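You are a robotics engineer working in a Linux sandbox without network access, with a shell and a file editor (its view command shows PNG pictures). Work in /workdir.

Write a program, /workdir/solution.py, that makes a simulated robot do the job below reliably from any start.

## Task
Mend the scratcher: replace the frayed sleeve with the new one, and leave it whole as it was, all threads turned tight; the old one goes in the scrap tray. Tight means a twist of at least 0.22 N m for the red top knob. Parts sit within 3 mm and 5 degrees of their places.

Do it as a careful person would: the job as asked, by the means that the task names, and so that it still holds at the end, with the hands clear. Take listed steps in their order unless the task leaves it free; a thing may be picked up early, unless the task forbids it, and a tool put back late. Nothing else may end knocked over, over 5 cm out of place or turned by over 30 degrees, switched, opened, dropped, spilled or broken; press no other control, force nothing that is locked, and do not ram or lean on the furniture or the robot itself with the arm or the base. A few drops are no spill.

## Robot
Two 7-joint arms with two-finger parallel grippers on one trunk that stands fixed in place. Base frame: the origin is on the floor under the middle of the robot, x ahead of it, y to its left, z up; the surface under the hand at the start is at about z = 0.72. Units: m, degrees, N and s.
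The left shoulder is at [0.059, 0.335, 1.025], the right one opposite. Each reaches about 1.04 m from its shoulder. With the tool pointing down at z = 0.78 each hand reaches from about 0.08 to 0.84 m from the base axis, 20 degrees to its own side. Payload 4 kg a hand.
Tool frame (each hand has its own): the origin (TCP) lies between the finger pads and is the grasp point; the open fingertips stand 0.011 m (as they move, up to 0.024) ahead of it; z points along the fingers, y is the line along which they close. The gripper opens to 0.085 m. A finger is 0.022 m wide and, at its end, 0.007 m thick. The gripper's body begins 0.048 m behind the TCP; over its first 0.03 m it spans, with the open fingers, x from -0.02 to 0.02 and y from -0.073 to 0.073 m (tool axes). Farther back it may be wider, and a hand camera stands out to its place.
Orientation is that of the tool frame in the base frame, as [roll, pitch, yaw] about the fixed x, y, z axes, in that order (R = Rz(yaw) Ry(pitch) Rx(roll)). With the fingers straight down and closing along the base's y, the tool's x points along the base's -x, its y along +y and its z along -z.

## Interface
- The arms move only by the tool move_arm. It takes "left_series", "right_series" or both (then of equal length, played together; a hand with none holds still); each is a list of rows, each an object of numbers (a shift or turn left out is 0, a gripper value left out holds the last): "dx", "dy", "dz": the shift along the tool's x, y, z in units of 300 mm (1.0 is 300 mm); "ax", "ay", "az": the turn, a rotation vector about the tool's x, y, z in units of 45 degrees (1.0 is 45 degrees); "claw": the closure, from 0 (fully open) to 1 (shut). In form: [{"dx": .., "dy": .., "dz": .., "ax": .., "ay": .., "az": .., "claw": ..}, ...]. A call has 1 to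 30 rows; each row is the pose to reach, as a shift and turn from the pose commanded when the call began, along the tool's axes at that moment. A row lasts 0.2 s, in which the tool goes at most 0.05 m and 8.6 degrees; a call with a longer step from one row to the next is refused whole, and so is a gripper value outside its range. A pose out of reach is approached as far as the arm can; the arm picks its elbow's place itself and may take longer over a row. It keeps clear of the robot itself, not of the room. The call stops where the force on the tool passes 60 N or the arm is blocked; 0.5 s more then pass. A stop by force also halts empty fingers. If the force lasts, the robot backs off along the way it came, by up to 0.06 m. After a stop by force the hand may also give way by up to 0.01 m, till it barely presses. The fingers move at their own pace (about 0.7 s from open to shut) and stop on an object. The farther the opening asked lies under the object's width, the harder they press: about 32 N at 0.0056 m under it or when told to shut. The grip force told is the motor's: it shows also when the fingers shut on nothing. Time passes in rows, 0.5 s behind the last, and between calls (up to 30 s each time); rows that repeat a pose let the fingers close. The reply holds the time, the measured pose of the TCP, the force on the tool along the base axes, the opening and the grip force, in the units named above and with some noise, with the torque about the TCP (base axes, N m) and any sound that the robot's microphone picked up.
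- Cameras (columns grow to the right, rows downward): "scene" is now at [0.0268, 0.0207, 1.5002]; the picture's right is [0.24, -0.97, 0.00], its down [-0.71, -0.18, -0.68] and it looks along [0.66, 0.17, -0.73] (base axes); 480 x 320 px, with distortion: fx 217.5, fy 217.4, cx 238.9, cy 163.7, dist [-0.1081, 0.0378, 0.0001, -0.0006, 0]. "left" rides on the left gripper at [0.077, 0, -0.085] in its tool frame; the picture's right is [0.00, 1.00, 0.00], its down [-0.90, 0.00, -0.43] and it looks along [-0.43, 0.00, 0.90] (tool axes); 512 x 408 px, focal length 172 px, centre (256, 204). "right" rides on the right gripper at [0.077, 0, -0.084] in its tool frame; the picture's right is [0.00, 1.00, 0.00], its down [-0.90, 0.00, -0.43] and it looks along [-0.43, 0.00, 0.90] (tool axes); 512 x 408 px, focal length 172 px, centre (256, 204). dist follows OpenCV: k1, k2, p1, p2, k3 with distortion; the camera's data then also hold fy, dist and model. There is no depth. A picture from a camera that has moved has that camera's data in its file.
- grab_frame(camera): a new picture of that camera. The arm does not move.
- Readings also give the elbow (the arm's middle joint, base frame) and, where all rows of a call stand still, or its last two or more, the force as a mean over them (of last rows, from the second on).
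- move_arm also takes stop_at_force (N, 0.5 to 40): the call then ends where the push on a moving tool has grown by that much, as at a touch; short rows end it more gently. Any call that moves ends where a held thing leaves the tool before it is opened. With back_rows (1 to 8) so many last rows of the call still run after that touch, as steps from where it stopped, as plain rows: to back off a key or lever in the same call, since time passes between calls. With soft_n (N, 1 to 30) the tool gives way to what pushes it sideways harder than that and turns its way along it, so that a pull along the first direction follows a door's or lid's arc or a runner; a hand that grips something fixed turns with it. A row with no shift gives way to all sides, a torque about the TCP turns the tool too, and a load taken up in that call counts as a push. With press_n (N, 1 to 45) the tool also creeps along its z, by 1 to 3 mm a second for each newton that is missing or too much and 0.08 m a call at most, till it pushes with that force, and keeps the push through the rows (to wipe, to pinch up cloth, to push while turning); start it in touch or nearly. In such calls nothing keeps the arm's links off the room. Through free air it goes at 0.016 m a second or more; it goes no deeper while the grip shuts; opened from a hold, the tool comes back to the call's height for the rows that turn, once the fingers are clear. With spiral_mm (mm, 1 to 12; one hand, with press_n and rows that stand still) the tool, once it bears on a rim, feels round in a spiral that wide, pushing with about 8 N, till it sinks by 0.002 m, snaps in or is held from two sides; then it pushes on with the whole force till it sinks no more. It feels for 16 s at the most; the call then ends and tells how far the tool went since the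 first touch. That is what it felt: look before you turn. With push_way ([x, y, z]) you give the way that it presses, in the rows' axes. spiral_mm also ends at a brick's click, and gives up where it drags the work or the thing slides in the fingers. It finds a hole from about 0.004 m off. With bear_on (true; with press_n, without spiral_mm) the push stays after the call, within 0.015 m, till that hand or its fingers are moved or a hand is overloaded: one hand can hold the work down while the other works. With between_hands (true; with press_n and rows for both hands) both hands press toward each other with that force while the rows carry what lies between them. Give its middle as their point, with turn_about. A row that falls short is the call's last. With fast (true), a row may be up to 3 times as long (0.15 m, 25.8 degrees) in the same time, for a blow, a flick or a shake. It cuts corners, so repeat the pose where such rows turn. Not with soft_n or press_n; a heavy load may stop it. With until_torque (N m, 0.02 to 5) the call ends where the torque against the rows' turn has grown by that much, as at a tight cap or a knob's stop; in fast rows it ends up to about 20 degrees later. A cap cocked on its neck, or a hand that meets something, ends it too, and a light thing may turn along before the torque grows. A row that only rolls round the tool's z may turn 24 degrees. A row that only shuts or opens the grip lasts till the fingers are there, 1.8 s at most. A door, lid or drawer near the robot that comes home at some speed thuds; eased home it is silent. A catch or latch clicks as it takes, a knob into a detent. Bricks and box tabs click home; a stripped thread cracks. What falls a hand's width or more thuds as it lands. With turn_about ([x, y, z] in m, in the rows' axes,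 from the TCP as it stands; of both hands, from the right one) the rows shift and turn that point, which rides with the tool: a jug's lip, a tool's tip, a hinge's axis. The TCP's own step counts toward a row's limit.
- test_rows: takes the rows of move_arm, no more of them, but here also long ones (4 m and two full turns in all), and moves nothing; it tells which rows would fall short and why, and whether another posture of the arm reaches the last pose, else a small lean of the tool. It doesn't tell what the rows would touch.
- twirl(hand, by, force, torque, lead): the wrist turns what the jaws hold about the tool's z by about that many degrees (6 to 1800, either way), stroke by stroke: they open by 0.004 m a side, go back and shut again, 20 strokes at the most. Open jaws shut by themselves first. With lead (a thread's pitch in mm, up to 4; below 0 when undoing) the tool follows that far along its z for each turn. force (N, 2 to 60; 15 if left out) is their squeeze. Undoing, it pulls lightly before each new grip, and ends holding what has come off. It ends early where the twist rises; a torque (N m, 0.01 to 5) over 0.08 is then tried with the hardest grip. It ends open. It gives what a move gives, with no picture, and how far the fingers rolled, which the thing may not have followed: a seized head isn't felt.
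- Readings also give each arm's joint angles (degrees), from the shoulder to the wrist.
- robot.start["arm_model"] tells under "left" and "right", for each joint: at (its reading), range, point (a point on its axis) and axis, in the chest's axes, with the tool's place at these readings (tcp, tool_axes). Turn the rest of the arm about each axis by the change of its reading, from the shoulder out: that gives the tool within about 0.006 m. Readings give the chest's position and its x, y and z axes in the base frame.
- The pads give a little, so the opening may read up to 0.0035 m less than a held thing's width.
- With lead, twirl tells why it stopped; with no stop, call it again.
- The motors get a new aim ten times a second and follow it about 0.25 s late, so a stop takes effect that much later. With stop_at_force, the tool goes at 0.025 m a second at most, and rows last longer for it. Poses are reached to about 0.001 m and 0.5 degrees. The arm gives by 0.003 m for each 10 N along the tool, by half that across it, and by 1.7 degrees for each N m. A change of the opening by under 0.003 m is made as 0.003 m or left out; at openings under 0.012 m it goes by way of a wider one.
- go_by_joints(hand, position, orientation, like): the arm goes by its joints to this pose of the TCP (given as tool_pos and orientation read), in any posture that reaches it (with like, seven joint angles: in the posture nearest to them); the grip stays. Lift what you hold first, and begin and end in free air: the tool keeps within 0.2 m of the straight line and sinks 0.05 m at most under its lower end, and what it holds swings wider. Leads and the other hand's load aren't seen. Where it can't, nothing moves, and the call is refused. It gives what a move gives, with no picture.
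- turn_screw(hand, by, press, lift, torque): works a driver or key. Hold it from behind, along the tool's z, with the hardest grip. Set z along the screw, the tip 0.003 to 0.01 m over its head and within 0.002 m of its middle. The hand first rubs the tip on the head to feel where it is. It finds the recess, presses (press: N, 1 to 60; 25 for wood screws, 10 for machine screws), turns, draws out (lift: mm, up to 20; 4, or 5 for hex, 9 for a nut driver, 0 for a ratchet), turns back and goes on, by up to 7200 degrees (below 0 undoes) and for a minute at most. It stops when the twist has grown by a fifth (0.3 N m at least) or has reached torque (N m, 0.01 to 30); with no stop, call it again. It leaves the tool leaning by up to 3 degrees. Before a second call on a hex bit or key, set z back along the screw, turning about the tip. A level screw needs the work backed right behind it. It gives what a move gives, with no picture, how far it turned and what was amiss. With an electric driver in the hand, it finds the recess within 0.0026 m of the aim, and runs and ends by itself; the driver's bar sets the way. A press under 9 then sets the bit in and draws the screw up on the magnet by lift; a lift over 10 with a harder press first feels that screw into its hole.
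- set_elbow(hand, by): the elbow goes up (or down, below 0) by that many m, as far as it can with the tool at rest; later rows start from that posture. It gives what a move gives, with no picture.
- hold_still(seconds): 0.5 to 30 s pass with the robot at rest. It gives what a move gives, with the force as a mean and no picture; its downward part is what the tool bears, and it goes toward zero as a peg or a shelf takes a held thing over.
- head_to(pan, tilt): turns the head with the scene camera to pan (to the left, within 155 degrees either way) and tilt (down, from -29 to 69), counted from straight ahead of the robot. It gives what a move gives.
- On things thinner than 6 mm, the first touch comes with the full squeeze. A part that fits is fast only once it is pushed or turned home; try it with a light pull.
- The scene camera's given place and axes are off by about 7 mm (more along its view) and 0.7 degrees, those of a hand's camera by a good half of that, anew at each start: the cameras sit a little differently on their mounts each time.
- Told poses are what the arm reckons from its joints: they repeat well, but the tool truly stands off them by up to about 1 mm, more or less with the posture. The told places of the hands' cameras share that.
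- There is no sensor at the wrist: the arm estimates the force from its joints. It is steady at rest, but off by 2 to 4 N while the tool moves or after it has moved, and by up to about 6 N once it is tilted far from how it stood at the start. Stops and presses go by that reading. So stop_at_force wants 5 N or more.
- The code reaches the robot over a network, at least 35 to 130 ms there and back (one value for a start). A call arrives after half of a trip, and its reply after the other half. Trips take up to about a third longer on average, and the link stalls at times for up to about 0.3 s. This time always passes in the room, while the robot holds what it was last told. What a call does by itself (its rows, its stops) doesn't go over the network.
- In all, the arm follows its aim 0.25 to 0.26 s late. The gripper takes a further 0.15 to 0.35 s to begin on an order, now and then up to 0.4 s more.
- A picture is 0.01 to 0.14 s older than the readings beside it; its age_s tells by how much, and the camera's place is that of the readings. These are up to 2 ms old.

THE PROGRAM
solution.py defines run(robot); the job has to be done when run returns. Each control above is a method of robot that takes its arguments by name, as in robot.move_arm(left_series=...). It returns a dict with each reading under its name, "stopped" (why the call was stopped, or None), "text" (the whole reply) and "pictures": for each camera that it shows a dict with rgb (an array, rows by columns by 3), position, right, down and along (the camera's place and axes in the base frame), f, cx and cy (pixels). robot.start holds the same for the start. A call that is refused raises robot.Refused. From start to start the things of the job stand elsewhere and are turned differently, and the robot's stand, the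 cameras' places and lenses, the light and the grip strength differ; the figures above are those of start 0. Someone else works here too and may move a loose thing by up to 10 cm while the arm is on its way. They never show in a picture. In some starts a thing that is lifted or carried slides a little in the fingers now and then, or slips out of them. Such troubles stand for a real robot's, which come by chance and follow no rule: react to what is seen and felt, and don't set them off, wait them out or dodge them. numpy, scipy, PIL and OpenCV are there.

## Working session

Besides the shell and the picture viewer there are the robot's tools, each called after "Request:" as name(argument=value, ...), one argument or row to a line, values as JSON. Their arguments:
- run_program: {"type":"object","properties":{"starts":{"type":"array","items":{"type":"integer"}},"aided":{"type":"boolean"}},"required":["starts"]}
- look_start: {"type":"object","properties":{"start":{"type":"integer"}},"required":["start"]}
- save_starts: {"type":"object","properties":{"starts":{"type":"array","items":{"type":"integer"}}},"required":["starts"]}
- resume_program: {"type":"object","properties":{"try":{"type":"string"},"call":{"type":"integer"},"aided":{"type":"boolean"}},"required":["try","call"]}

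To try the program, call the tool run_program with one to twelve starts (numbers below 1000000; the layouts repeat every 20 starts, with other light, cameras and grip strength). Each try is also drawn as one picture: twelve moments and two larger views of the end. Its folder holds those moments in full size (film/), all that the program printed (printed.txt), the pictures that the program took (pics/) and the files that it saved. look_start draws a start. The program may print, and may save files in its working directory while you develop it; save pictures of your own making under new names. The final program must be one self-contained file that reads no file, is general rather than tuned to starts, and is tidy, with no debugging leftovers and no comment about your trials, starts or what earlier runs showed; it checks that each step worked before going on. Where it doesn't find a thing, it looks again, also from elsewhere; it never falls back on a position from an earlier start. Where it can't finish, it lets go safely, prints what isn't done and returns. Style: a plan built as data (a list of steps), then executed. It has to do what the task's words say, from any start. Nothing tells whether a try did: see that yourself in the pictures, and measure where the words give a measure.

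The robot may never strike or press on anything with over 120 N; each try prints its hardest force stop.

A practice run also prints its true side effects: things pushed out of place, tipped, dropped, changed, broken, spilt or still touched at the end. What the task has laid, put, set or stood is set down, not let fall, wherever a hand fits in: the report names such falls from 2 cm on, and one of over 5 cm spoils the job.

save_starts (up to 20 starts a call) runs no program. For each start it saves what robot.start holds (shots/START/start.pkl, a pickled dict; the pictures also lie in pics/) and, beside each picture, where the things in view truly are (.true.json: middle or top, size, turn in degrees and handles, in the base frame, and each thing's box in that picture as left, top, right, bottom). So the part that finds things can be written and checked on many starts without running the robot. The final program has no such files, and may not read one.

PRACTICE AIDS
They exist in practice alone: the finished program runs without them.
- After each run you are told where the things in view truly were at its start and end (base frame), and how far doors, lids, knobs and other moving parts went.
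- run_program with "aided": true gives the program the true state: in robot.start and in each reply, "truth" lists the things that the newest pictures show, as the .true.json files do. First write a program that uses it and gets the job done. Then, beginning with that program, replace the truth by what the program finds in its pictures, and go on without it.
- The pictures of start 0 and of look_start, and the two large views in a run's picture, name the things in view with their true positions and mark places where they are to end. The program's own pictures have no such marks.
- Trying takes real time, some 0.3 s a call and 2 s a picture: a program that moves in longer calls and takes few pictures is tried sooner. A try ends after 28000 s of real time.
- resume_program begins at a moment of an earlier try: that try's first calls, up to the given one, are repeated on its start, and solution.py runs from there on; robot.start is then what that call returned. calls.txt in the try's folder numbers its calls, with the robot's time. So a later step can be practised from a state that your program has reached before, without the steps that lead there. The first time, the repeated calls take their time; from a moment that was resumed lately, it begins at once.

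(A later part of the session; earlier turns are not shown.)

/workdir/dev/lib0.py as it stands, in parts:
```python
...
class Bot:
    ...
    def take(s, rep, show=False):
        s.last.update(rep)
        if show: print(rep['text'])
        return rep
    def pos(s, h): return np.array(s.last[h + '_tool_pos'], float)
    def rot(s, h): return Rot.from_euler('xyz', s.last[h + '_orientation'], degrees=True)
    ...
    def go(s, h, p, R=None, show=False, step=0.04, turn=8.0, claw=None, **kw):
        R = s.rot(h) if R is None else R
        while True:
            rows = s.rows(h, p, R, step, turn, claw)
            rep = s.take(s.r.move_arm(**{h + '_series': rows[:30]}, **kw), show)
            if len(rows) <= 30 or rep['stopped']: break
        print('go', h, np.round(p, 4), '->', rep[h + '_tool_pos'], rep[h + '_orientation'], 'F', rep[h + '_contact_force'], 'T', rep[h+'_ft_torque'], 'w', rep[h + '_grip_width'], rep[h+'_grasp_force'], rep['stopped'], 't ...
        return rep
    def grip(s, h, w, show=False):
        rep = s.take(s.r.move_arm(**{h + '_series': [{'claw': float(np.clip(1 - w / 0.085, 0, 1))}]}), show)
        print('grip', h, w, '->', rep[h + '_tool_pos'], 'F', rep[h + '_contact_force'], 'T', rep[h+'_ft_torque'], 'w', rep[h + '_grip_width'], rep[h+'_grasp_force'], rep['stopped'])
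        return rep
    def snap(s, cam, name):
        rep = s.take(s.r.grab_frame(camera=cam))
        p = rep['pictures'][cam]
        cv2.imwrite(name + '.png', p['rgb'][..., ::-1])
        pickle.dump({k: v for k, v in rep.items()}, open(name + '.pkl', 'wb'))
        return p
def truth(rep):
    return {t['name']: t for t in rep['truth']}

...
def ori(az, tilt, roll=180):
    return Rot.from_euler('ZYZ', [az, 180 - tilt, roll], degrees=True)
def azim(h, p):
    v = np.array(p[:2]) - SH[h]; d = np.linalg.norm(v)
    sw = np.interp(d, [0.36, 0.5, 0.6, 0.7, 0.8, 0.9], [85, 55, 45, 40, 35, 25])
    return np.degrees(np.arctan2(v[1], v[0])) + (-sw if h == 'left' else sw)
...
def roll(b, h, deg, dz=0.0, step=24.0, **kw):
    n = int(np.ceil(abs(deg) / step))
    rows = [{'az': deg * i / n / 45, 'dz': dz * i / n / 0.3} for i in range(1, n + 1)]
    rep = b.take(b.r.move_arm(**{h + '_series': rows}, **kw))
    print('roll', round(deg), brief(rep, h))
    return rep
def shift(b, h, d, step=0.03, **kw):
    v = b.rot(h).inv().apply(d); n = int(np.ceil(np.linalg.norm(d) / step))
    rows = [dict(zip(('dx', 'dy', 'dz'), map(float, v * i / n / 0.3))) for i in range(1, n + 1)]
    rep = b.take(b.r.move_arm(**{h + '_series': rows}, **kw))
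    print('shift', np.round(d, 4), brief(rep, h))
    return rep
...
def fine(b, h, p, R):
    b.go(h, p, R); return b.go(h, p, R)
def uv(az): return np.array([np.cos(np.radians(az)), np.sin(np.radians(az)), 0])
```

Request:
resume_program(
  try="005_start0",
  call=65,
  aided=true,
)

```text
start 0: the program ran to its end; ended at 265 s after 53 calls; force stops 0; side effects: none; picture: runs/010_start0/film.png
truly, at the start (base frame, m): scratcher base middle [0.654, 0.107, 0.822], turned -96.0 degrees; new sleeve middle [0.711, -0.093, 0.759], turned 14.0 degrees; wooden collar middle [0.654, 0.107, 0.827], turned -96.0 degrees; blue sleeve middle [0.654, 0.107, 0.873], turned -96.0 degrees; red top knob middle [0.654, 0.107, 0.932], turned -96.0 degrees; frayed sleeve middle [0.654, 0.107, 0.781], turned -96.0 degrees; claw scrap top [0.64, 0.46, 0.724], turned -90.0 degrees
truly, at the end (base frame, m): scratcher base middle [0.654, 0.107, 0.822], turned -96.0 degrees; new sleeve middle [0.711, -0.093, 0.759], turned 14.0 degrees; wooden collar middle [0.654, 0.107, 0.827], turned -96.0 degrees; blue sleeve middle [0.654, 0.107, 0.873], turned -96.0 degrees; red top knob middle [0.654, 0.107, 0.933], turned 77.0 degrees; frayed sleeve middle [0.654, 0.107, 0.781], turned -96.0 degrees; claw scrap top [0.64, 0.46, 0.724], turned -90.0 degrees; scrap tray middle [0.64, 0.46, 0.737], turned -90.0 degrees
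que grew by the amount ']
@ stroke yaw -150.1 z 0.9419 Fz 2.3 Tz 0.19 knob 0.918 -135.0 base [0.654, 0.107] -96.0 []
@ stroke yaw -150.2 z 0.941 Fz 2.7 Tz 0.16 knob 0.917 -75.0 base [0.654, 0.107] -96.0 []
@ stroke yaw -150.0 z 0.9399 Fz 1.5 Tz 0.0 knob 0.916 -15.0 base [0.654, 0.107] -96.0 []
@ stroke yaw -150.4 z 0.9391 Fz 1.7 Tz 0.07 knob 0.915 44.0 base [0.654, 0.107] -96.0 []
@ stroke yaw -114.5 z 0.9373 Fz 1.7 Tz 0.25 knob 0.914 140.0 base [0.654, 0.107] -96.0 ['stopped in row 12 (left hand): the torque grew by the amount']
@ open yaw -114.5 z 0.9374 Fz 1.1 Tz 0.21 knob 0.914 140.0 base [0.654, 0.107] -96.0 []
@ shut yaw 67.1 z 0.9371 Fz 1.0 Tz 0.14 knob 0.914 140.0 base [0.654, 0.107] -96.0 []
@ step yaw 65.1 z 0.9371 Fz 0.3 Tz 0.16 knob 0.914 138.0 base [0.654, 0.107] -96.0 []
@ step yaw 63.2 z 0.9371 Fz 0.7 Tz 0.12 knob 0.914 136.0 base [0.654, 0.107] -96.0 []
@ step yaw 61.2 z 0.9371 Fz 0.3 Tz 0.1 knob 0.914 134.0 base [0.654, 0.107] -96.0 []
@ step yaw 59.2 z 0.9371 Fz 0.6 Tz 0.07 knob 0.914 132.0 base [0.654, 0.107] -96.0 []
@ step yaw 57.2 z 0.9371 Fz 1.6 Tz 0.11 knob 0.914 130.0 base [0.654, 0.107] -96.0 []
@ step yaw 55.0 z 0.9371 Fz 1.4 Tz 0.02 knob 0.914 128.0 base [0.654, 0.107] -96.0 []
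@ step yaw 53.3 z 0.9371 Fz 2.5 Tz 0.02 knob 0.914 126.0 base [0.654, 0.107] -96.0 []
@ step yaw 51.1 z 0.9371 Fz 2.5 Tz 0.11 knob 0.914 124.0 base [0.654, 0.107] -96.0 []
@ step yaw 49.2 z 0.9371 Fz 1.0 Tz 0.01 knob 0.914 122.0 base [0.654, 0.107] -96.0 []
@ step yaw 47.3 z 0.9371 Fz 1.9 Tz 0.05 knob 0.914 120.0 base [0.654, 0.107] -96.0 []
@ step yaw 45.3 z 0.937 Fz 1.1 Tz 0.1 knob 0.914 118.0 base [0.654, 0.107] -96.0 []
@ step yaw 43.4 z 0.937 Fz 1.8 Tz 0.15 knob 0.914 116.0 base [0.654, 0.107] -96.0 []
@ step yaw 38.2 z 0.937 Fz 5.3 Tz 0.19 knob 0.914 111.0 base [0.654, 0.107] -96.0 []
@ step yaw 33.5 z 0.937 Fz 3.5 Tz 0.24 knob 0.914 106.0 base [0.654, 0.107] -96.0 []
@ step yaw 28.2 z 0.937 Fz 2.4 Tz 0.08 knob 0.914 101.0 base [0.654, 0.107] -96.0 []
@ step yaw 23.3 z 0.937 Fz 2.8 Tz 0.1 knob 0.914 96.0 base [0.654, 0.107] -96.0 []
@ step yaw 18.4 z 0.9369 Fz 2.4 Tz -0.01 knob 0.914 91.0 base [0.654, 0.107] -96.0 []
@ step yaw 13.3 z 0.9369 Fz 1.7 Tz -0.02 knob 0.914 86.0 base [0.654, 0.107] -96.0 []
@ step yaw 8.0 z 0.9368 Fz 0.7 Tz -0.01 knob 0.914 81.0 base [0.654, 0.107] -96.0 []
@ step yaw 3.3 z 0.9368 Fz 1.1 Tz 0.1 knob 0.914 76.0 base [0.654, 0.107] -96.0 []
@ open yaw 3.3 z 0.9376 Fz 0.4 Tz 0.11 knob 0.914 77.0 base [0.654, 0.107] -96.0 []
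```

```bash
cd /workdir; head -14 runs/010_start0/printed.txt
```

```text
@ seat yaw -0.1 z 0.942 Fz 2.2 Tz -0.05 knob 0.919 -45.0 base [0.654, 0.107] -96.0 ['stopped in row 13 (left hand): the force on the tool changed']
@ first yaw -150.2 z 0.9415 Fz 3.4 Tz 0.14 knob 0.919 165.0 base [0.654, 0.107] -96.0 ['stopped in row 7 (left hand): the torque grew by the amount ']
@ stroke yaw -150.1 z 0.9419 Fz 2.3 Tz 0.19 knob 0.918 -135.0 base [0.654, 0.107] -96.0 []
@ stroke yaw -150.2 z 0.941 Fz 2.7 Tz 0.16 knob 0.917 -75.0 base [0.654, 0.107] -96.0 []
@ stroke yaw -150.0 z 0.9399 Fz 1.5 Tz 0.0 knob 0.916 -15.0 base [0.654, 0.107] -96.0 []
@ stroke yaw -150.4 z 0.9391 Fz 1.7 Tz 0.07 knob 0.915 44.0 base [0.654, 0.107] -96.0 []
@ stroke yaw -114.5 z 0.9373 Fz 1.7 Tz 0.25 knob 0.914 140.0 base [0.654, 0.107] -96.0 ['stopped in row 12 (left hand): the torque grew by the amount']
@ open yaw -114.5 z 0.9374 Fz 1.1 Tz 0.21 knob 0.914 140.0 base [0.654, 0.107] -96.0 []
@ shut yaw 67.1 z 0.9371 Fz 1.0 Tz 0.14 knob 0.914 140.0 base [0.654, 0.107] -96.0 []
@ step yaw 65.1 z 0.9371 Fz 0.3 Tz 0.16 knob 0.914 138.0 base [0.654, 0.107] -96.0 []
@ step yaw 63.2 z 0.9371 Fz 0.7 Tz 0.12 knob 0.914 136.0 base [0.654, 0.107] -96.0 []
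@ step yaw 61.2 z 0.9371 Fz 0.3 Tz 0.1 knob 0.914 134.0 base [0.654, 0.107] -96.0 []
@ step yaw 59.2 z 0.9371 Fz 0.6 Tz 0.07 knob 0.914 132.0 base [0.654, 0.107] -96.0 []
@ step yaw 57.2 z 0.9371 Fz 1.6 Tz 0.11 knob 0.914 130.0 base [0.654, 0.107] -96.0 []
```

```bash
cd /workdir/dev && cat > quiet.sh <<'EOF'
cat lib0.py $1 | sed "s/^    print('roll'/    0 and print('roll'/; s/^    print('shift'/    0 and print('shift'/; s/^        print('g/        0 and print('g/" > ../solution.py; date
EOF
cat > line.py <<'EOF'
def line(b, tag, h='left'):
    T = truth(b.last); k = T['red top knob']; s = T['scratcher base']; r = b.last
    ex = [l[:90] for l in r['text'].split('\n') if not l.startswith(('right', 'left', 'chest', 'head', 'time'))]
    print(tag, 'yaw', r[h+'_orientation'][2], 'z', r[h+'_tool_pos'][2], 'Fz', r[h+'_contact_force'][2], 'Tz', r[h+'_ft_torque'][2], 'k', k['foot_top_z'][0], k['yaw'], 'b', s['centre'][:2], s['yaw'], *ex)
EOF
cat line.py > e8.py; cat >> e8.py <<'EOF'
def run(robot):
    b = Bot(robot); h = 'left'; c = np.array([0.654, 0.107, 0]); Z = np.array([0, 0, 1.0])
    roll(b, h, -(b.last['left_joint angles'][6] + 150)); b.go(h, c + Z * 0.936); b.grip(h, 0.04); roll(b, h, 290); line(b, 's')
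    b.grip(h, 0.06); roll(b, h, -290); b.go(h, c + Z * 0.935); b.grip(h, 0.04); roll(b, h, 215); line(b, 's')
    b.grip(h, 0.06); roll(b, h, -150); b.grip(h, 0.04); line(b, 'shut')
    for k in range(20):
        roll(b, h, 4); line(b, 'step')
    b.grip(h, 0.06); line(b, 'open')
EOF
sh quiet.sh e8.py
```

```text
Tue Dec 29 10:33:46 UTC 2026
```

Request:
resume_program(
  try="010_start0",
  call=118,
  aided=true,
)

```text
start 0: the program ran to its end; ended at 314 s after 33 calls; force stops 0; side effects: none; picture: runs/011_start0/film.png
truly, at the start (base frame, m): scratcher base middle [0.654, 0.107, 0.822], turned -96.0 degrees; new sleeve middle [0.711, -0.093, 0.759], turned 14.0 degrees; wooden collar middle [0.654, 0.107, 0.827], turned -96.0 degrees; blue sleeve middle [0.654, 0.107, 0.873], turned -96.0 degrees; red top knob middle [0.654, 0.107, 0.932], turned -96.0 degrees; frayed sleeve middle [0.654, 0.107, 0.781], turned -96.0 degrees; claw scrap top [0.64, 0.46, 0.724], turned -90.0 degrees
truly, at the end (base frame, m): scratcher base middle [0.654, 0.107, 0.822], turned -96.0 degrees; new sleeve middle [0.711, -0.093, 0.759], turned 14.0 degrees; wooden collar middle [0.654, 0.107, 0.827], turned -96.0 degrees; blue sleeve middle [0.654, 0.107, 0.873], turned -96.0 degrees; red top knob middle [0.654, 0.107, 0.932], turned -68.0 degrees; frayed sleeve middle [0.654, 0.107, 0.781], turned -96.0 degrees; claw scrap top [0.64, 0.46, 0.724], turned -90.0 degrees; scrap tray middle [0.64, 0.46, 0.737], turned -90.0 degrees
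s yaw -143.0 z 0.9356 Fz 1.5 Tz 0.08 k 0.913 145.0 b [0.654, 0.107] -96.0
s yaw -67.5 z 0.9347 Fz 2.8 Tz 0.32 k 0.912 -61.0 b [0.654, 0.107] -96.0
shut yaw 82.0 z 0.9353 Fz 1.6 Tz -0.04 k 0.912 -61.0 b [0.654, 0.107] -96.0
step yaw 78.3 z 0.9352 Fz 1.5 Tz 0.05 k 0.912 -61.0 b [0.654, 0.107] -96.0
step yaw 74.7 z 0.9353 Fz 0.1 Tz 0.28 k 0.912 -61.0 b [0.654, 0.107] -96.0
step yaw 71.1 z 0.9352 Fz 1.7 Tz 0.5 k 0.912 -63.0 b [0.654, 0.107] -96.0
step yaw 67.6 z 0.9352 Fz 1.1 Tz 0.67 k 0.912 -65.0 b [0.654, 0.107] -96.0
step yaw 63.2 z 0.9353 Fz 1.8 Tz 0.68 k 0.912 -68.0 b [0.654, 0.107] -96.0
step yaw 59.3 z 0.9351 Fz 2.3 Tz 0.58 k 0.912 -68.0 b [0.654, 0.107] -96.0
step yaw 54.9 z 0.935 Fz 2.4 Tz 0.59 k 0.912 -68.0 b [0.654, 0.107] -96.0
step yaw 51.1 z 0.9349 Fz 3.6 Tz 0.5 k 0.912 -68.0 b [0.654, 0.107] -96.0
step yaw 46.7 z 0.9347 Fz 1.5 Tz 0.22 k 0.912 -68.0 b [0.654, 0.107] -96.0
step yaw 42.6 z 0.9347 Fz 1.7 Tz 0.13 k 0.912 -68.0 b [0.654, 0.107] -96.0
step yaw 38.8 z 0.9347 Fz 0.9 Tz 0.32 k 0.912 -68.0 b [0.654, 0.107] -96.0
step yaw 35.4 z 0.9345 Fz 1.5 Tz 0.62 k 0.912 -68.0 b [0.654, 0.107] -96.0
step yaw 31.3 z 0.9345 Fz 2.4 Tz 0.71 k 0.912 -68.0 b [0.654, 0.107] -96.0
step yaw 27.3 z 0.9346 Fz 2.3 Tz 0.57 k 0.912 -68.0 b [0.654, 0.107] -96.0
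step yaw 23.2 z 0.9346 Fz 3.7 Tz 0.37 k 0.912 -68.0 b [0.654, 0.107] -96.0
step yaw 18.7 z 0.9347 Fz 5.0 Tz 0.38 k 0.912 -68.0 b [0.654, 0.107] -96.0
step yaw 14.5 z 0.9347 Fz 3.9 Tz 0.37 k 0.912 -68.0 b [0.654, 0.107] -96.0
step yaw 10.3 z 0.9347 Fz 1.0 Tz 0.2 k 0.912 -68.0 b [0.654, 0.107] -96.0
step yaw 7.1 z 0.9347 Fz 2.6 Tz 0.35 k 0.912 -68.0 b [0.654, 0.107] -96.0
step yaw 3.3 z 0.9346 Fz 2.7 Tz 0.66 k 0.912 -68.0 b [0.654, 0.107] -96.0
open yaw 2.3 z 0.9346 Fz 2.6 Tz 0.01 k 0.912 -68.0 b [0.654, 0.107] -96.0
```

```bash
cd /workdir/dev && cat line.py > e8.py; cat >> e8.py <<'EOF'
def run(robot):
    b = Bot(robot); h = 'left'; c = np.array([0.654, 0.107, 0]); Z = np.array([0, 0, 1.0])
    roll(b, h, -(b.last['left_joint angles'][6] + 150)); b.go(h, c + Z * 0.936)
    for w in (0.05, 0.047, 0.06, 0.046, 0.06, 0.045, 0.06, 0.044):
        b.grip(h, w); print(w, b.last['left_grip_width'], b.last['left_grasp_force'])
    roll(b, h, 290); line(b, 's')
    b.grip(h, 0.06); roll(b, h, -290); b.go(h, c + Z * 0.935); b.grip(h, 0.04); roll(b, h, 100); line(b, 's')
    b.grip(h, 0.06); roll(b, h, -50); line(b, 'pre')
    b.take(robot.twirl(hand=h, by=360, force=15, torque=0.35, lead=1.25)); line(b, 'twirl'); print(b.last['time'])
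    b.grip(h, 0.06); roll(b, h, -60); b.grip(h, 0.04); line(b, 'shut')
    for k in range(4):
        roll(b, h, 3); line(b, 'step')
    b.grip(h, 0.06); line(b, 'open')
    b.grip(h, 0.046); print(b.last['left_grip_width'], b.last['left_grasp_force'])
    for k in range(10):
        roll(b, h, 5); line(b, 'light')
    b.grip(h, 0.06); line(b, 'open')
EOF
sh quiet.sh e8.py
```

```text
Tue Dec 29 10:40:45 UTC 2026
```

Request:
resume_program(
  try="010_start0",
  call=118,
  aided=true,
)

```text
start 0: the program ran to its end; ended at 336 s after 39 calls; force stops 0; side effects: none; picture: runs/012_start0/film.png
truly, at the start (base frame, m): scratcher base middle [0.654, 0.107, 0.822], turned -96.0 degrees; new sleeve middle [0.711, -0.093, 0.759], turned 14.0 degrees; wooden collar middle [0.654, 0.107, 0.827], turned -96.0 degrees; blue sleeve middle [0.654, 0.107, 0.873], turned -96.0 degrees; red top knob middle [0.654, 0.107, 0.932], turned -96.0 degrees; frayed sleeve middle [0.654, 0.107, 0.781], turned -96.0 degrees; claw scrap top [0.64, 0.46, 0.724], turned -90.0 degrees
truly, at the end (base frame, m): scratcher base middle [0.654, 0.107, 0.822], turned -96.0 degrees; new sleeve middle [0.711, -0.093, 0.759], turned 14.0 degrees; wooden collar middle [0.654, 0.107, 0.827], turned -96.0 degrees; blue sleeve middle [0.654, 0.107, 0.873], turned -96.0 degrees; red top knob middle [0.654, 0.107, 0.932], turned -66.0 degrees; frayed sleeve middle [0.654, 0.107, 0.781], turned -96.0 degrees; claw scrap top [0.64, 0.46, 0.724], turned -90.0 degrees; scrap tray middle [0.64, 0.46, 0.737], turned -90.0 degrees
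0.05 0.0499 0.0
0.047 0.0474 0.0
0.06 0.0602 0.0
0.046 0.0467 1.4
0.06 0.0608 0.0
0.045 0.0467 17.1
0.06 0.0595 0.0
0.044 0.0467 18.1
s yaw -143.1 z 0.9361 Fz 1.3 Tz 0.08 k 0.913 145.0 b [0.654, 0.107] -96.0
s yaw 47.0 z 0.935 Fz 0.3 Tz 0.11 k 0.912 44.0 b [0.654, 0.107] -96.0
pre yaw 97.5 z 0.9345 Fz 2.1 Tz 0.15 k 0.912 44.0 b [0.654, 0.107] -96.0
twirl yaw 41.0 z 0.9342 Fz 3.3 Tz 0.0 k 0.912 -65.0 b [0.654, 0.107] -96.0 fingers rolled: 96.0 strokes: 3 stopped: the twist at the wrist rose to the torque asked for
314.4
shut yaw 100.9 z 0.9345 Fz 1.5 Tz -0.06 k 0.912 -65.0 b [0.654, 0.107] -96.0
step yaw 99.0 z 0.9346 Fz 2.3 Tz 0.56 k 0.912 -65.0 b [0.654, 0.107] -96.0
step yaw 96.3 z 0.9345 Fz 0.7 Tz 0.69 k 0.912 -66.0 b [0.654, 0.107] -96.0
step yaw 93.3 z 0.9343 Fz 0.3 Tz 0.58 k 0.912 -66.0 b [0.654, 0.107] -96.0
step yaw 90.1 z 0.9344 Fz 0.1 Tz 0.62 k 0.912 -66.0 b [0.654, 0.107] -96.0
open yaw 89.1 z 0.9344 Fz 0.7 Tz 0.07 k 0.912 -66.0 b [0.654, 0.107] -96.0
0.0477 2.9
light yaw 84.2 z 0.9345 Fz 2.1 Tz 0.3 k 0.912 -66.0 b [0.654, 0.107] -96.0
light yaw 79.6 z 0.9343 Fz 2.8 Tz 0.33 k 0.912 -66.0 b [0.654, 0.107] -96.0
light yaw 74.1 z 0.9344 Fz 2.2 Tz 0.02 k 0.912 -66.0 b [0.654, 0.107] -96.0 stopped in row 1 (left hand): the held thing left the tool; the commanded pose is now the 
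light yaw 69.2 z 0.9343 Fz 3.4 Tz 0.04 k 0.912 -66.0 b [0.654, 0.107] -96.0
light yaw 64.0 z 0.9342 Fz 2.4 Tz 0.17 k 0.912 -66.0 b [0.654, 0.107] -96.0
light yaw 59.3 z 0.9342 Fz 1.8 Tz 0.29 k 0.912 -66.0 b [0.654, 0.107] -96.0
light yaw 54.2 z 0.9343 Fz 1.1 Tz 0.25 k 0.912 -66.0 b [0.654, 0.107] -96.0 stopped in row 1 (left hand): the held thing left the tool; the commanded pose is now the 
light yaw 49.5 z 0.9343 Fz 3.7 Tz 0.17 k 0.912 -66.0 b [0.654, 0.107] -96.0
light yaw 44.4 z 0.9344 Fz 1.3 Tz -0.03 k 0.912 -66.0 b [0.654, 0.107] -96.0 stopped in row 1 (left hand): the held thing left the tool; the commanded pose is now the 
light yaw 39.3 z 0.9343 Fz 2.2 Tz 0.02 k 0.912 -66.0 b [0.654, 0.107] -96.0
open yaw 39.3 z 0.9344 Fz 2.2 Tz 0.02 k 0.912 -66.0 b [0.654, 0.107] -96.0
```

```bash
cd /workdir/dev && cat > e9.py <<'EOF'
def line(b, tag, name, h='left'):
    T = truth(b.last); k = T[name]; s = T['scratcher base']; r = b.last
    ex = [l[:150] for l in r['text'].split('\n') if not l.startswith(('right', 'left', 'chest', 'head', 'time'))]
    print(tag, r['time'], r[h+'_tool_pos'], 'F', r[h+'_contact_force'], 'k', k['centre'], k['tilt'], 'b', s['centre'][:2], *[e[:35] if 'force on the tool' in e else e for e in ex])
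def run(robot):
    b = Bot(robot); h = 'left'; c = np.array([0.654, 0.107, 0]); Z = np.array([0, 0, 1.0])
    for p in [[0.60, 0.16, 0.96], [0.59, 0.17, 0.80], [0.45, 0.33, 0.76]]: b.go(h, p)
    shift(b, h, [0, 0, -0.025], step=0.003, stop_at_force=6)
    b.grip(h, 0.07)
    b.go(h, [0.45, 0.33, 1.0], ori(0, 0))
    az = azim(h, c); R = ori(az, 60); u = uv(az); v = uv(az + 90); zg = 0.892; N = 'blue sleeve'
    b.go(h, c - 0.06 * u + Z * 0.95, R, claw=0)
    fine(b, h, c + Z * zg, R); b.grip(h, 0.045); line(b, 'grip', N)
    shift(b, h, Z * 0.085); line(b, 'up', N)
    for du, dv in [(0, 0), (1.5, 0), (2.5, 0), (-2.5, 0), (0, 2.5), (3.5, 0), (0, -4)]:
        b.snap(h, 'x'); s = truth(b.last)['scratcher base']['centre']; c = np.array([s[0], s[1], 0])
        fine(b, h, c + (du * u + dv * v) / 1000 + Z * (zg + 0.083), R); line(b, f'over {du} {dv}', N)
        shift(b, h, -Z * 0.025, step=0.002, stop_at_force=7); line(b, '   down', N)
        if b.last['stopped']:
            w = b.rot(h).inv().apply(-Z)
            b.take(robot.move_arm(left_series=[{}] * 3, press_n=10, spiral_mm=5, push_way=[float(x) for x in w])); line(b, '   spiral', N)
        shift(b, h, Z * (zg + 0.085 - b.pos(h)[2]))
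EOF
sh quiet.sh e9.py
```

```text
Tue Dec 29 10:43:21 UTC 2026
```

Request:
resume_program(
  try="005_start0",
  call=65,
  aided=true,
)

```text
start 0: the program ran to its end; ended at 232 s after 50 calls; force stops 0; side effects: claw blue is still touched; picture: runs/013_start0/film.png
truly, at the start (base frame, m): scratcher base middle [0.654, 0.107, 0.822], turned -96.0 degrees; new sleeve middle [0.711, -0.093, 0.759], turned 14.0 degrees; wooden collar middle [0.654, 0.107, 0.827], turned -96.0 degrees; blue sleeve middle [0.654, 0.107, 0.873], turned -96.0 degrees; red top knob middle [0.654, 0.107, 0.932], turned -96.0 degrees; frayed sleeve middle [0.654, 0.107, 0.781], turned -96.0 degrees; claw scrap top [0.64, 0.46, 0.724], turned -90.0 degrees
truly, at the end (base frame, m): scratcher base middle [0.654, 0.107, 0.822], turned -96.0 degrees; new sleeve middle [0.711, -0.093, 0.759], turned 14.0 degrees; wooden collar middle [0.654, 0.106, 0.827], turned -97.0 degrees; blue sleeve middle [0.656, 0.105, 0.961], turned -108.0 degrees; red top knob middle [0.448, 0.331, 0.74], turned -44.0 degrees; frayed sleeve middle [0.654, 0.106, 0.781], turned -97.0 degrees; claw scrap top [0.64, 0.46, 0.724], turned -90.0 degrees; scrap tray middle [0.64, 0.46, 0.737], turned -90.0 degrees
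751] F [4.8, 0.8, 2.9] k [0.655, 0.104, 0.956] 0 b [0.654, 0.107]
   down 174.1 [0.6552, 0.1063, 0.9505] F [4.4, 4.2, 1.8] k [0.654, 0.105, 0.932] 1 b [0.654, 0.107]
over 2.5 0 176.8 [0.6553, 0.104, 0.9747] F [5.1, 1.2, 0.6] k [0.655, 0.103, 0.956] 1 b [0.654, 0.107]
   down 179.0 [0.6553, 0.1057, 0.9637] F [5.5, 3.1, 1.6] k [0.655, 0.105, 0.945] 1 b [0.654, 0.107] stopped in row 8 (left hand): the f
   spiral 187.0 [0.6552, 0.107, 0.8906] F [5.6, 0.0, 2.5] k [0.654, 0.106, 0.873] 0 b [0.654, 0.107] the left tool went since the first touch: [-0.0003, 0.0019, -0.048] stopped in row 3 (left hand): it sank and bears again, or is held from two sides; the commanded pose is now the measured one
over -2.5 0 190.0 [0.6531, 0.1075, 0.9756] F [6.4, -3.2, 1.8] k [0.652, 0.108, 0.958] 4 b [0.654, 0.107]
   down 192.2 [0.6534, 0.1096, 0.9678] F [6.5, 0.4, 1.6] k [0.652, 0.11, 0.95] 2 b [0.654, 0.107] stopped in row 8 (left hand): the f
   spiral 201.9 [0.6538, 0.1079, 0.8906] F [6.2, 1.0, 4.1] k [0.653, 0.107, 0.873] 0 b [0.654, 0.107] the left tool went since the first touch: [0.0006, -0.0021, -0.077] stopped in row 3 (left hand): it sank and bears again, or is held from two sides; the commanded pose is now the measured one
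over 0 2.5 204.8 [0.6566, 0.1076, 0.9748] F [5.6, 0.1, 2.6] k [0.656, 0.106, 0.957] 4 b [0.654, 0.107]
   down 207.2 [0.6564, 0.1081, 0.9647] F [5.0, 0.6, 4.5] k [0.656, 0.107, 0.947] 1 b [0.654, 0.107] stopped in row 9 (left hand): the f
   spiral 212.8 [0.6555, 0.1076, 0.8907] F [6.0, -0.3, 1.8] k [0.655, 0.107, 0.873] 0 b [0.654, 0.107] the left tool went since the first touch: [0.0002, -0.0005, -0.072] stopped in row 3 (left hand): it sank and bears again, or is held from two sides; the commanded pose is now the measured one
over 3.5 0 215.8 [0.6555, 0.1035, 0.9744] F [4.3, 1.6, 1.5] k [0.655, 0.102, 0.957] 0 b [0.654, 0.107]
   down 219.0 [0.6559, 0.1038, 0.9499] F [7.1, 1.5, 3.2] k [0.654, 0.104, 0.932] 5 b [0.654, 0.107]
over 0 -4 221.6 [0.6516, 0.1053, 0.9752] F [7.6, -0.2, 1.0] k [0.65, 0.105, 0.957] 5 b [0.654, 0.107]
   down 223.6 [0.6513, 0.1052, 0.9676] F [7.3, 2.3, 3.5] k [0.65, 0.105, 0.95] 4 b [0.654, 0.107] stopped in row 7 (left hand): the f
   spiral 231.2 [0.656, 0.1054, 0.9338] F [7.0, 0.3, 0.0] k [0.655, 0.105, 0.917] 4 b [0.654, 0.107] the left tool went since the first touch: [0.0051, 0.0002, -0.0336] stopped in row 3 (left hand): it sank and bears again, or is held from two sides; the commanded pose is now the measured one
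```

```bash
cd /workdir; python3 -c "
import pickle,json,numpy as np,cv2
for i in range(20):
    s=pickle.load(open(f'shots/{i}/start.pkl','rb'))
    print(i,np.round(s['left_joint angles']).astype(int),np.round(s['right_joint angles']).astype(int),[round(s['pictures'][c]['f'],1) for c in s['pictures']], 'dist' in s['pictures']['left'], s['pictures']['left']['cx'])
rows=[]
for i in range(20):
    tiles=[]
    for c in ['scene','right']:
        im=cv2.imread(f'shots/{i}/pics/000_{c}.png'); T=[t for t in json.load(open(f'shots/{i}/pics/000_{c}.true.json'))['things'] if t['name']=='new sleeve']
        if T and 'box' in T[0]:
            l,t,r,b=T[0]['box']; tile=cv2.getRectSubPix(im,(50,50),((l+r)/2,(t+b)/2))
        else: tile=np.zeros((50,50,3),np.uint8)
        tiles.append(cv2.resize(tile,None,fx=3,fy=3,interpolation=cv2.INTER_CUBIC))
    rows.append(np.vstack(tiles))
cv2.imwrite('pics/a.png',np.vstack([np.hstack(rows[:10]),np.hstack(rows[10:])]))
"
```

```text
0 [ -9   6 -28  87   3  87 161] [  4  19 -34  73  10  91 143] [217.5, 172.4, 172.4] False 256.0
1 [ 41  13   1  68   0 100 140] [-48  21 -90  82  21  98 142] [216.4, 172.4, 172.4] False 256.0
2 [  3  21 -38  81  13  82 140] [ 29   4  -3  78   0  98 148] [231.7, 172.4, 172.4] False 256.0
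3 [ 37  10  -2  75   0  95 142] [ -5  13 -35  75   7  94 151] [224.7, 172.4, 172.4] False 256.0
4 [ 34  13  -7  68   2  99 139] [-50  23 -93  85  23  96 139] [226.6, 172.4, 172.4] False 256.0
5 [ 25   4  -8  77   0  99 148] [-22  13 -54  75  11  98 150] [244.8, 172.4, 172.4] False 256.0
6 [ 37  10  -1  78   0  92 142] [-32  18 -70  86  17  87 143] [258.5, 172.4, 172.4] False 256.0
7 [128 -31  74  89  30  99 129] [ -8  18 -46  80  13  87 143] [218.2, 172.4, 172.4] False 256.0
8 [ 11  20 -27  72   9  91 143] [-44  21 -87  81  22  98 141] [271.2, 172.4, 172.4] False 256.0
9 [ 72  -4  59  81   4 102 168] [ 39  13  -1  70   0  97 139] [237.0, 172.4, 172.4] False 256.0
10 [-53  22 -94  88  22  93 141] [ 13  21 -26  74   9  87 142] [219.9, 172.4, 172.4] False 256.0
11 [ -2  18 -40  80  12  86 143] [-30  18 -68  82  17  91 143] [230.1, 172.4, 172.4] False 256.0
12 [ 28  39 -12  43   7  99 144] [  28   23   67   82  -21   89 -142] [211.1, 172.4, 172.4] False 256.0
13 [ 15  21 -23  78   8  83 142] [ 22   0  -6  81   0  99 152] [249.0, 172.4, 172.4] False 256.0
14 [ 20  -1  -8  80   0 100 152] [ 36   7   0  77   0  95 145] [273.2, 172.4, 172.4] False 256.0
15 [ 27  38 -12  41   7 102 145] [  34   22   70   82  -21   90 -145] [208.5, 172.4, 172.4] False 256.0
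16 [ 18  25 -27  66  11  92 138] [114 -24  70  82  23 105 140] [236.6, 172.4, 172.4] False 256.0
17 [ 30   7  -6  79   1  94 144] [-28  12 -57  81  10  92 152] [261.7, 172.4, 172.4] False 256.0
18 [ 15  21 -24  70   8  90 142] [-21  14 -52  82  11  90 149] [224.2, 172.4, 172.4] False 256.0
19 [ 34  10  -4  74   1  96 142] [-20  14 -52  82  11  89 149] [237.7, 172.4, 172.4] False 256.0
```

View /workdir/pics/a.png

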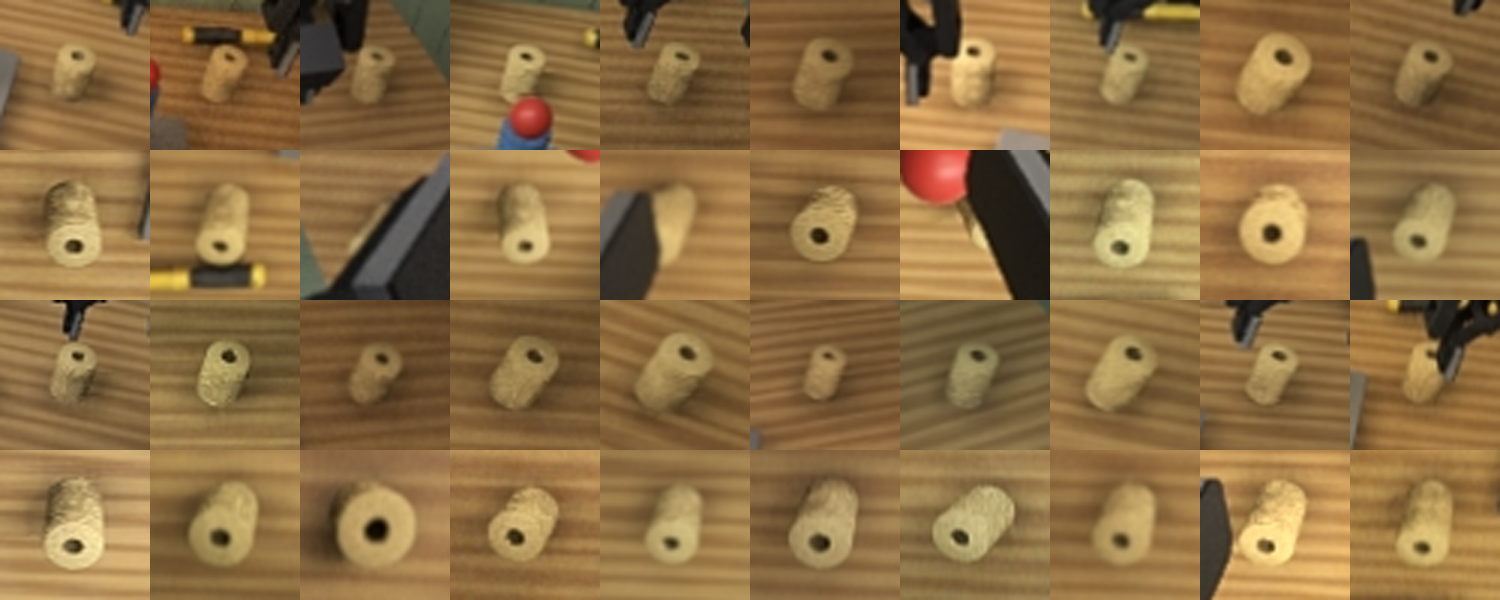

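```bash
cd /workdir/dev && cat > e10.py <<'EOF'
def line(b, tag, name='red top knob', h='left'):
    T = truth(b.last); k = T[name]; r = b.last
    print(tag, r['time'], r[h+'_tool_pos'], 'w', r[h+'_grip_width'], 'k', k['centre'], k['yaw'], k['tilt'], k['foot_top_z'], (r['stopped'] or '')[:60])
    return np.array(k['centre'])
def run(robot):
    b = Bot(robot); h = 'left'; Z = np.array([0, 0, 1.0])
    s = np.array([0.47, 0.22, 0])
    for p in [[0.60, 0.16, 0.96], [0.59, 0.17, 0.80]]: b.go(h, p)
    az = -50; u = uv(az); tilt = 0; first = True
    for step in [60, 30, 30, 30, 30, -15, -30, -30, -30, -30]:
        a, e = (0, step) if step > 0 else (-step, 0)
        if not first:
            k = line(b, ' rest'); t = np.radians(truth(b.last)['red top knob']['tilt'])
            c = k - 0.0045 * (np.cos(t) * Z - np.sin(t) * u)
            b.go(h, c + Z * 0.06, ori(az, a), claw=0.1); b.snap(h, f'k{truth(b.last)["red top knob"]["tilt"]}_{step}')
            b.go(h, c + Z * 0.004, ori(az, a)); b.grip(h, 0.04)
            shift(b, h, Z * 0.02)
        first = False
        b.go(h, s + Z * 0.77, ori(az, e)); b.go(h, s + Z * 0.753, ori(az, e))
        shift(b, h, -Z * 0.02, step=0.003, stop_at_force=6); line(b, f'set {step}')
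        b.grip(h, 0.075); b.take(robot.hold_still(seconds=1)); shift(b, h, Z * 0.05)
    line(b, ' rest')
EOF
sh quiet.sh e10.py
```

```text
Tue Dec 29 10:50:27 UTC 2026
```

Request:
resume_program(
  try="005_start0",
  call=65,
  aided=true,
)

```text
start 0: the program ran to its end; ended at 293 s after 107 calls; force stops 0; side effects: none; picture: runs/014_start0/film.png
truly, at the start (base frame, m): scratcher base middle [0.654, 0.107, 0.822], turned -96.0 degrees; new sleeve middle [0.711, -0.093, 0.759], turned 14.0 degrees; wooden collar middle [0.654, 0.107, 0.827], turned -96.0 degrees; blue sleeve middle [0.654, 0.107, 0.873], turned -96.0 degrees; red top knob middle [0.654, 0.107, 0.932], turned -96.0 degrees; frayed sleeve middle [0.654, 0.107, 0.781], turned -96.0 degrees; claw scrap top [0.64, 0.46, 0.724], turned -90.0 degrees
truly, at the end (base frame, m): scratcher base middle [0.654, 0.107, 0.822], turned -96.0 degrees; new sleeve middle [0.711, -0.093, 0.759], turned 14.0 degrees; wooden collar middle [0.654, 0.107, 0.827], turned -96.0 degrees; blue sleeve middle [0.654, 0.107, 0.873], turned -96.0 degrees; red top knob middle [0.449, 0.255, 0.74], turned 154.0 degrees; frayed sleeve middle [0.654, 0.107, 0.781], turned -96.0 degrees; claw scrap top [0.64, 0.46, 0.724], turned -90.0 degrees; scrap tray middle [0.64, 0.46, 0.737], turned -90.0 degrees
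 0.219, 0.7475] w 0.0461 k [0.47, 0.219, 0.745] -110.0 60 [0.706, 0.784] stopped in row 4 (left hand): the force on the tool changed 
 rest 158.2 [0.4695, 0.2192, 0.7981] w 0.0749 k [0.471, 0.219, 0.745] -110.0 59 [0.706, 0.784] 
set 30 170.3 [0.4707, 0.2196, 0.7463] w 0.0461 k [0.468, 0.222, 0.743] -135.0 89 [0.709, 0.778] stopped in row 5 (left hand): the force on the tool changed 
 rest 174.3 [0.4707, 0.2194, 0.7967] w 0.0749 k [0.445, 0.246, 0.74] 176.0 180 [0.72, 0.759] 
set 30 186.8 [0.4697, 0.2198, 0.7482] w 0.0461 k [0.472, 0.217, 0.74] -180.0 150 [0.706, 0.774] stopped in row 5 (left hand): the force on the tool changed 
 rest 191.7 [0.4695, 0.2191, 0.7978] w 0.0752 k [0.472, 0.217, 0.74] -180.0 149 [0.706, 0.774] 
set 30 203.8 [0.4701, 0.2205, 0.7492] w 0.0461 k [0.471, 0.219, 0.741] -166.0 120 [0.702, 0.78] stopped in row 4 (left hand): the force on the tool changed 
 rest 207.7 [0.4698, 0.2209, 0.7996] w 0.0749 k [0.472, 0.218, 0.742] -168.0 123 [0.702, 0.781] 
set 30 219.4 [0.4735, 0.2176, 0.7637] w 0.0464 k [0.478, 0.212, 0.741] 180.0 149 [0.707, 0.775] stopped in row 3 (left hand): the force on the tool changed 
 rest 223.2 [0.4733, 0.2182, 0.8141] w 0.0755 k [0.479, 0.212, 0.74] 180.0 150 [0.706, 0.774] 
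set -15 232.5 [0.4705, 0.2194, 0.7478] w 0.0461 k [0.468, 0.223, 0.741] 177.0 165 [0.713, 0.768] stopped in row 4 (left hand): the force on the tool changed 
 rest 236.3 [0.4708, 0.2194, 0.7983] w 0.0749 k [0.464, 0.226, 0.74] 180.0 150 [0.706, 0.774] 
set -30 247.9 [0.4706, 0.22, 0.7453] w 0.0461 k [0.466, 0.226, 0.74] 175.0 177 [0.718, 0.761] stopped in row 5 (left hand): the force on the tool changed 
 rest 252.0 [0.4703, 0.2202, 0.7962] w 0.0749 k [0.467, 0.226, 0.74] 175.0 180 [0.72, 0.759] 
set -30 261.8 [0.4708, 0.2204, 0.7471] w 0.0461 k [0.468, 0.224, 0.74] 179.0 150 [0.706, 0.774] stopped in row 4 (left hand): the force on the tool changed 
 rest 265.6 [0.4706, 0.2202, 0.7973] w 0.0749 k [0.468, 0.223, 0.74] 179.0 149 [0.706, 0.774] 
set -30 275.4 [0.4704, 0.2203, 0.7468] w 0.0461 k [0.466, 0.225, 0.741] -167.0 120 [0.702, 0.781] stopped in row 5 (left hand): the force on the tool changed 
 rest 279.5 [0.4705, 0.221, 0.7969] w 0.0749 k [0.469, 0.228, 0.742] -175.0 123 [0.703, 0.78] 
set -30 289.4 [0.4703, 0.2205, 0.748] w 0.0474 k [0.466, 0.225, 0.744] -139.0 93 [0.709, 0.778] stopped in row 4 (left hand): the force on the tool changed 
 rest 293.2 [0.4701, 0.2213, 0.7986] w 0.0749 k [0.449, 0.255, 0.74] 154.0 150 [0.707, 0.773]
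```

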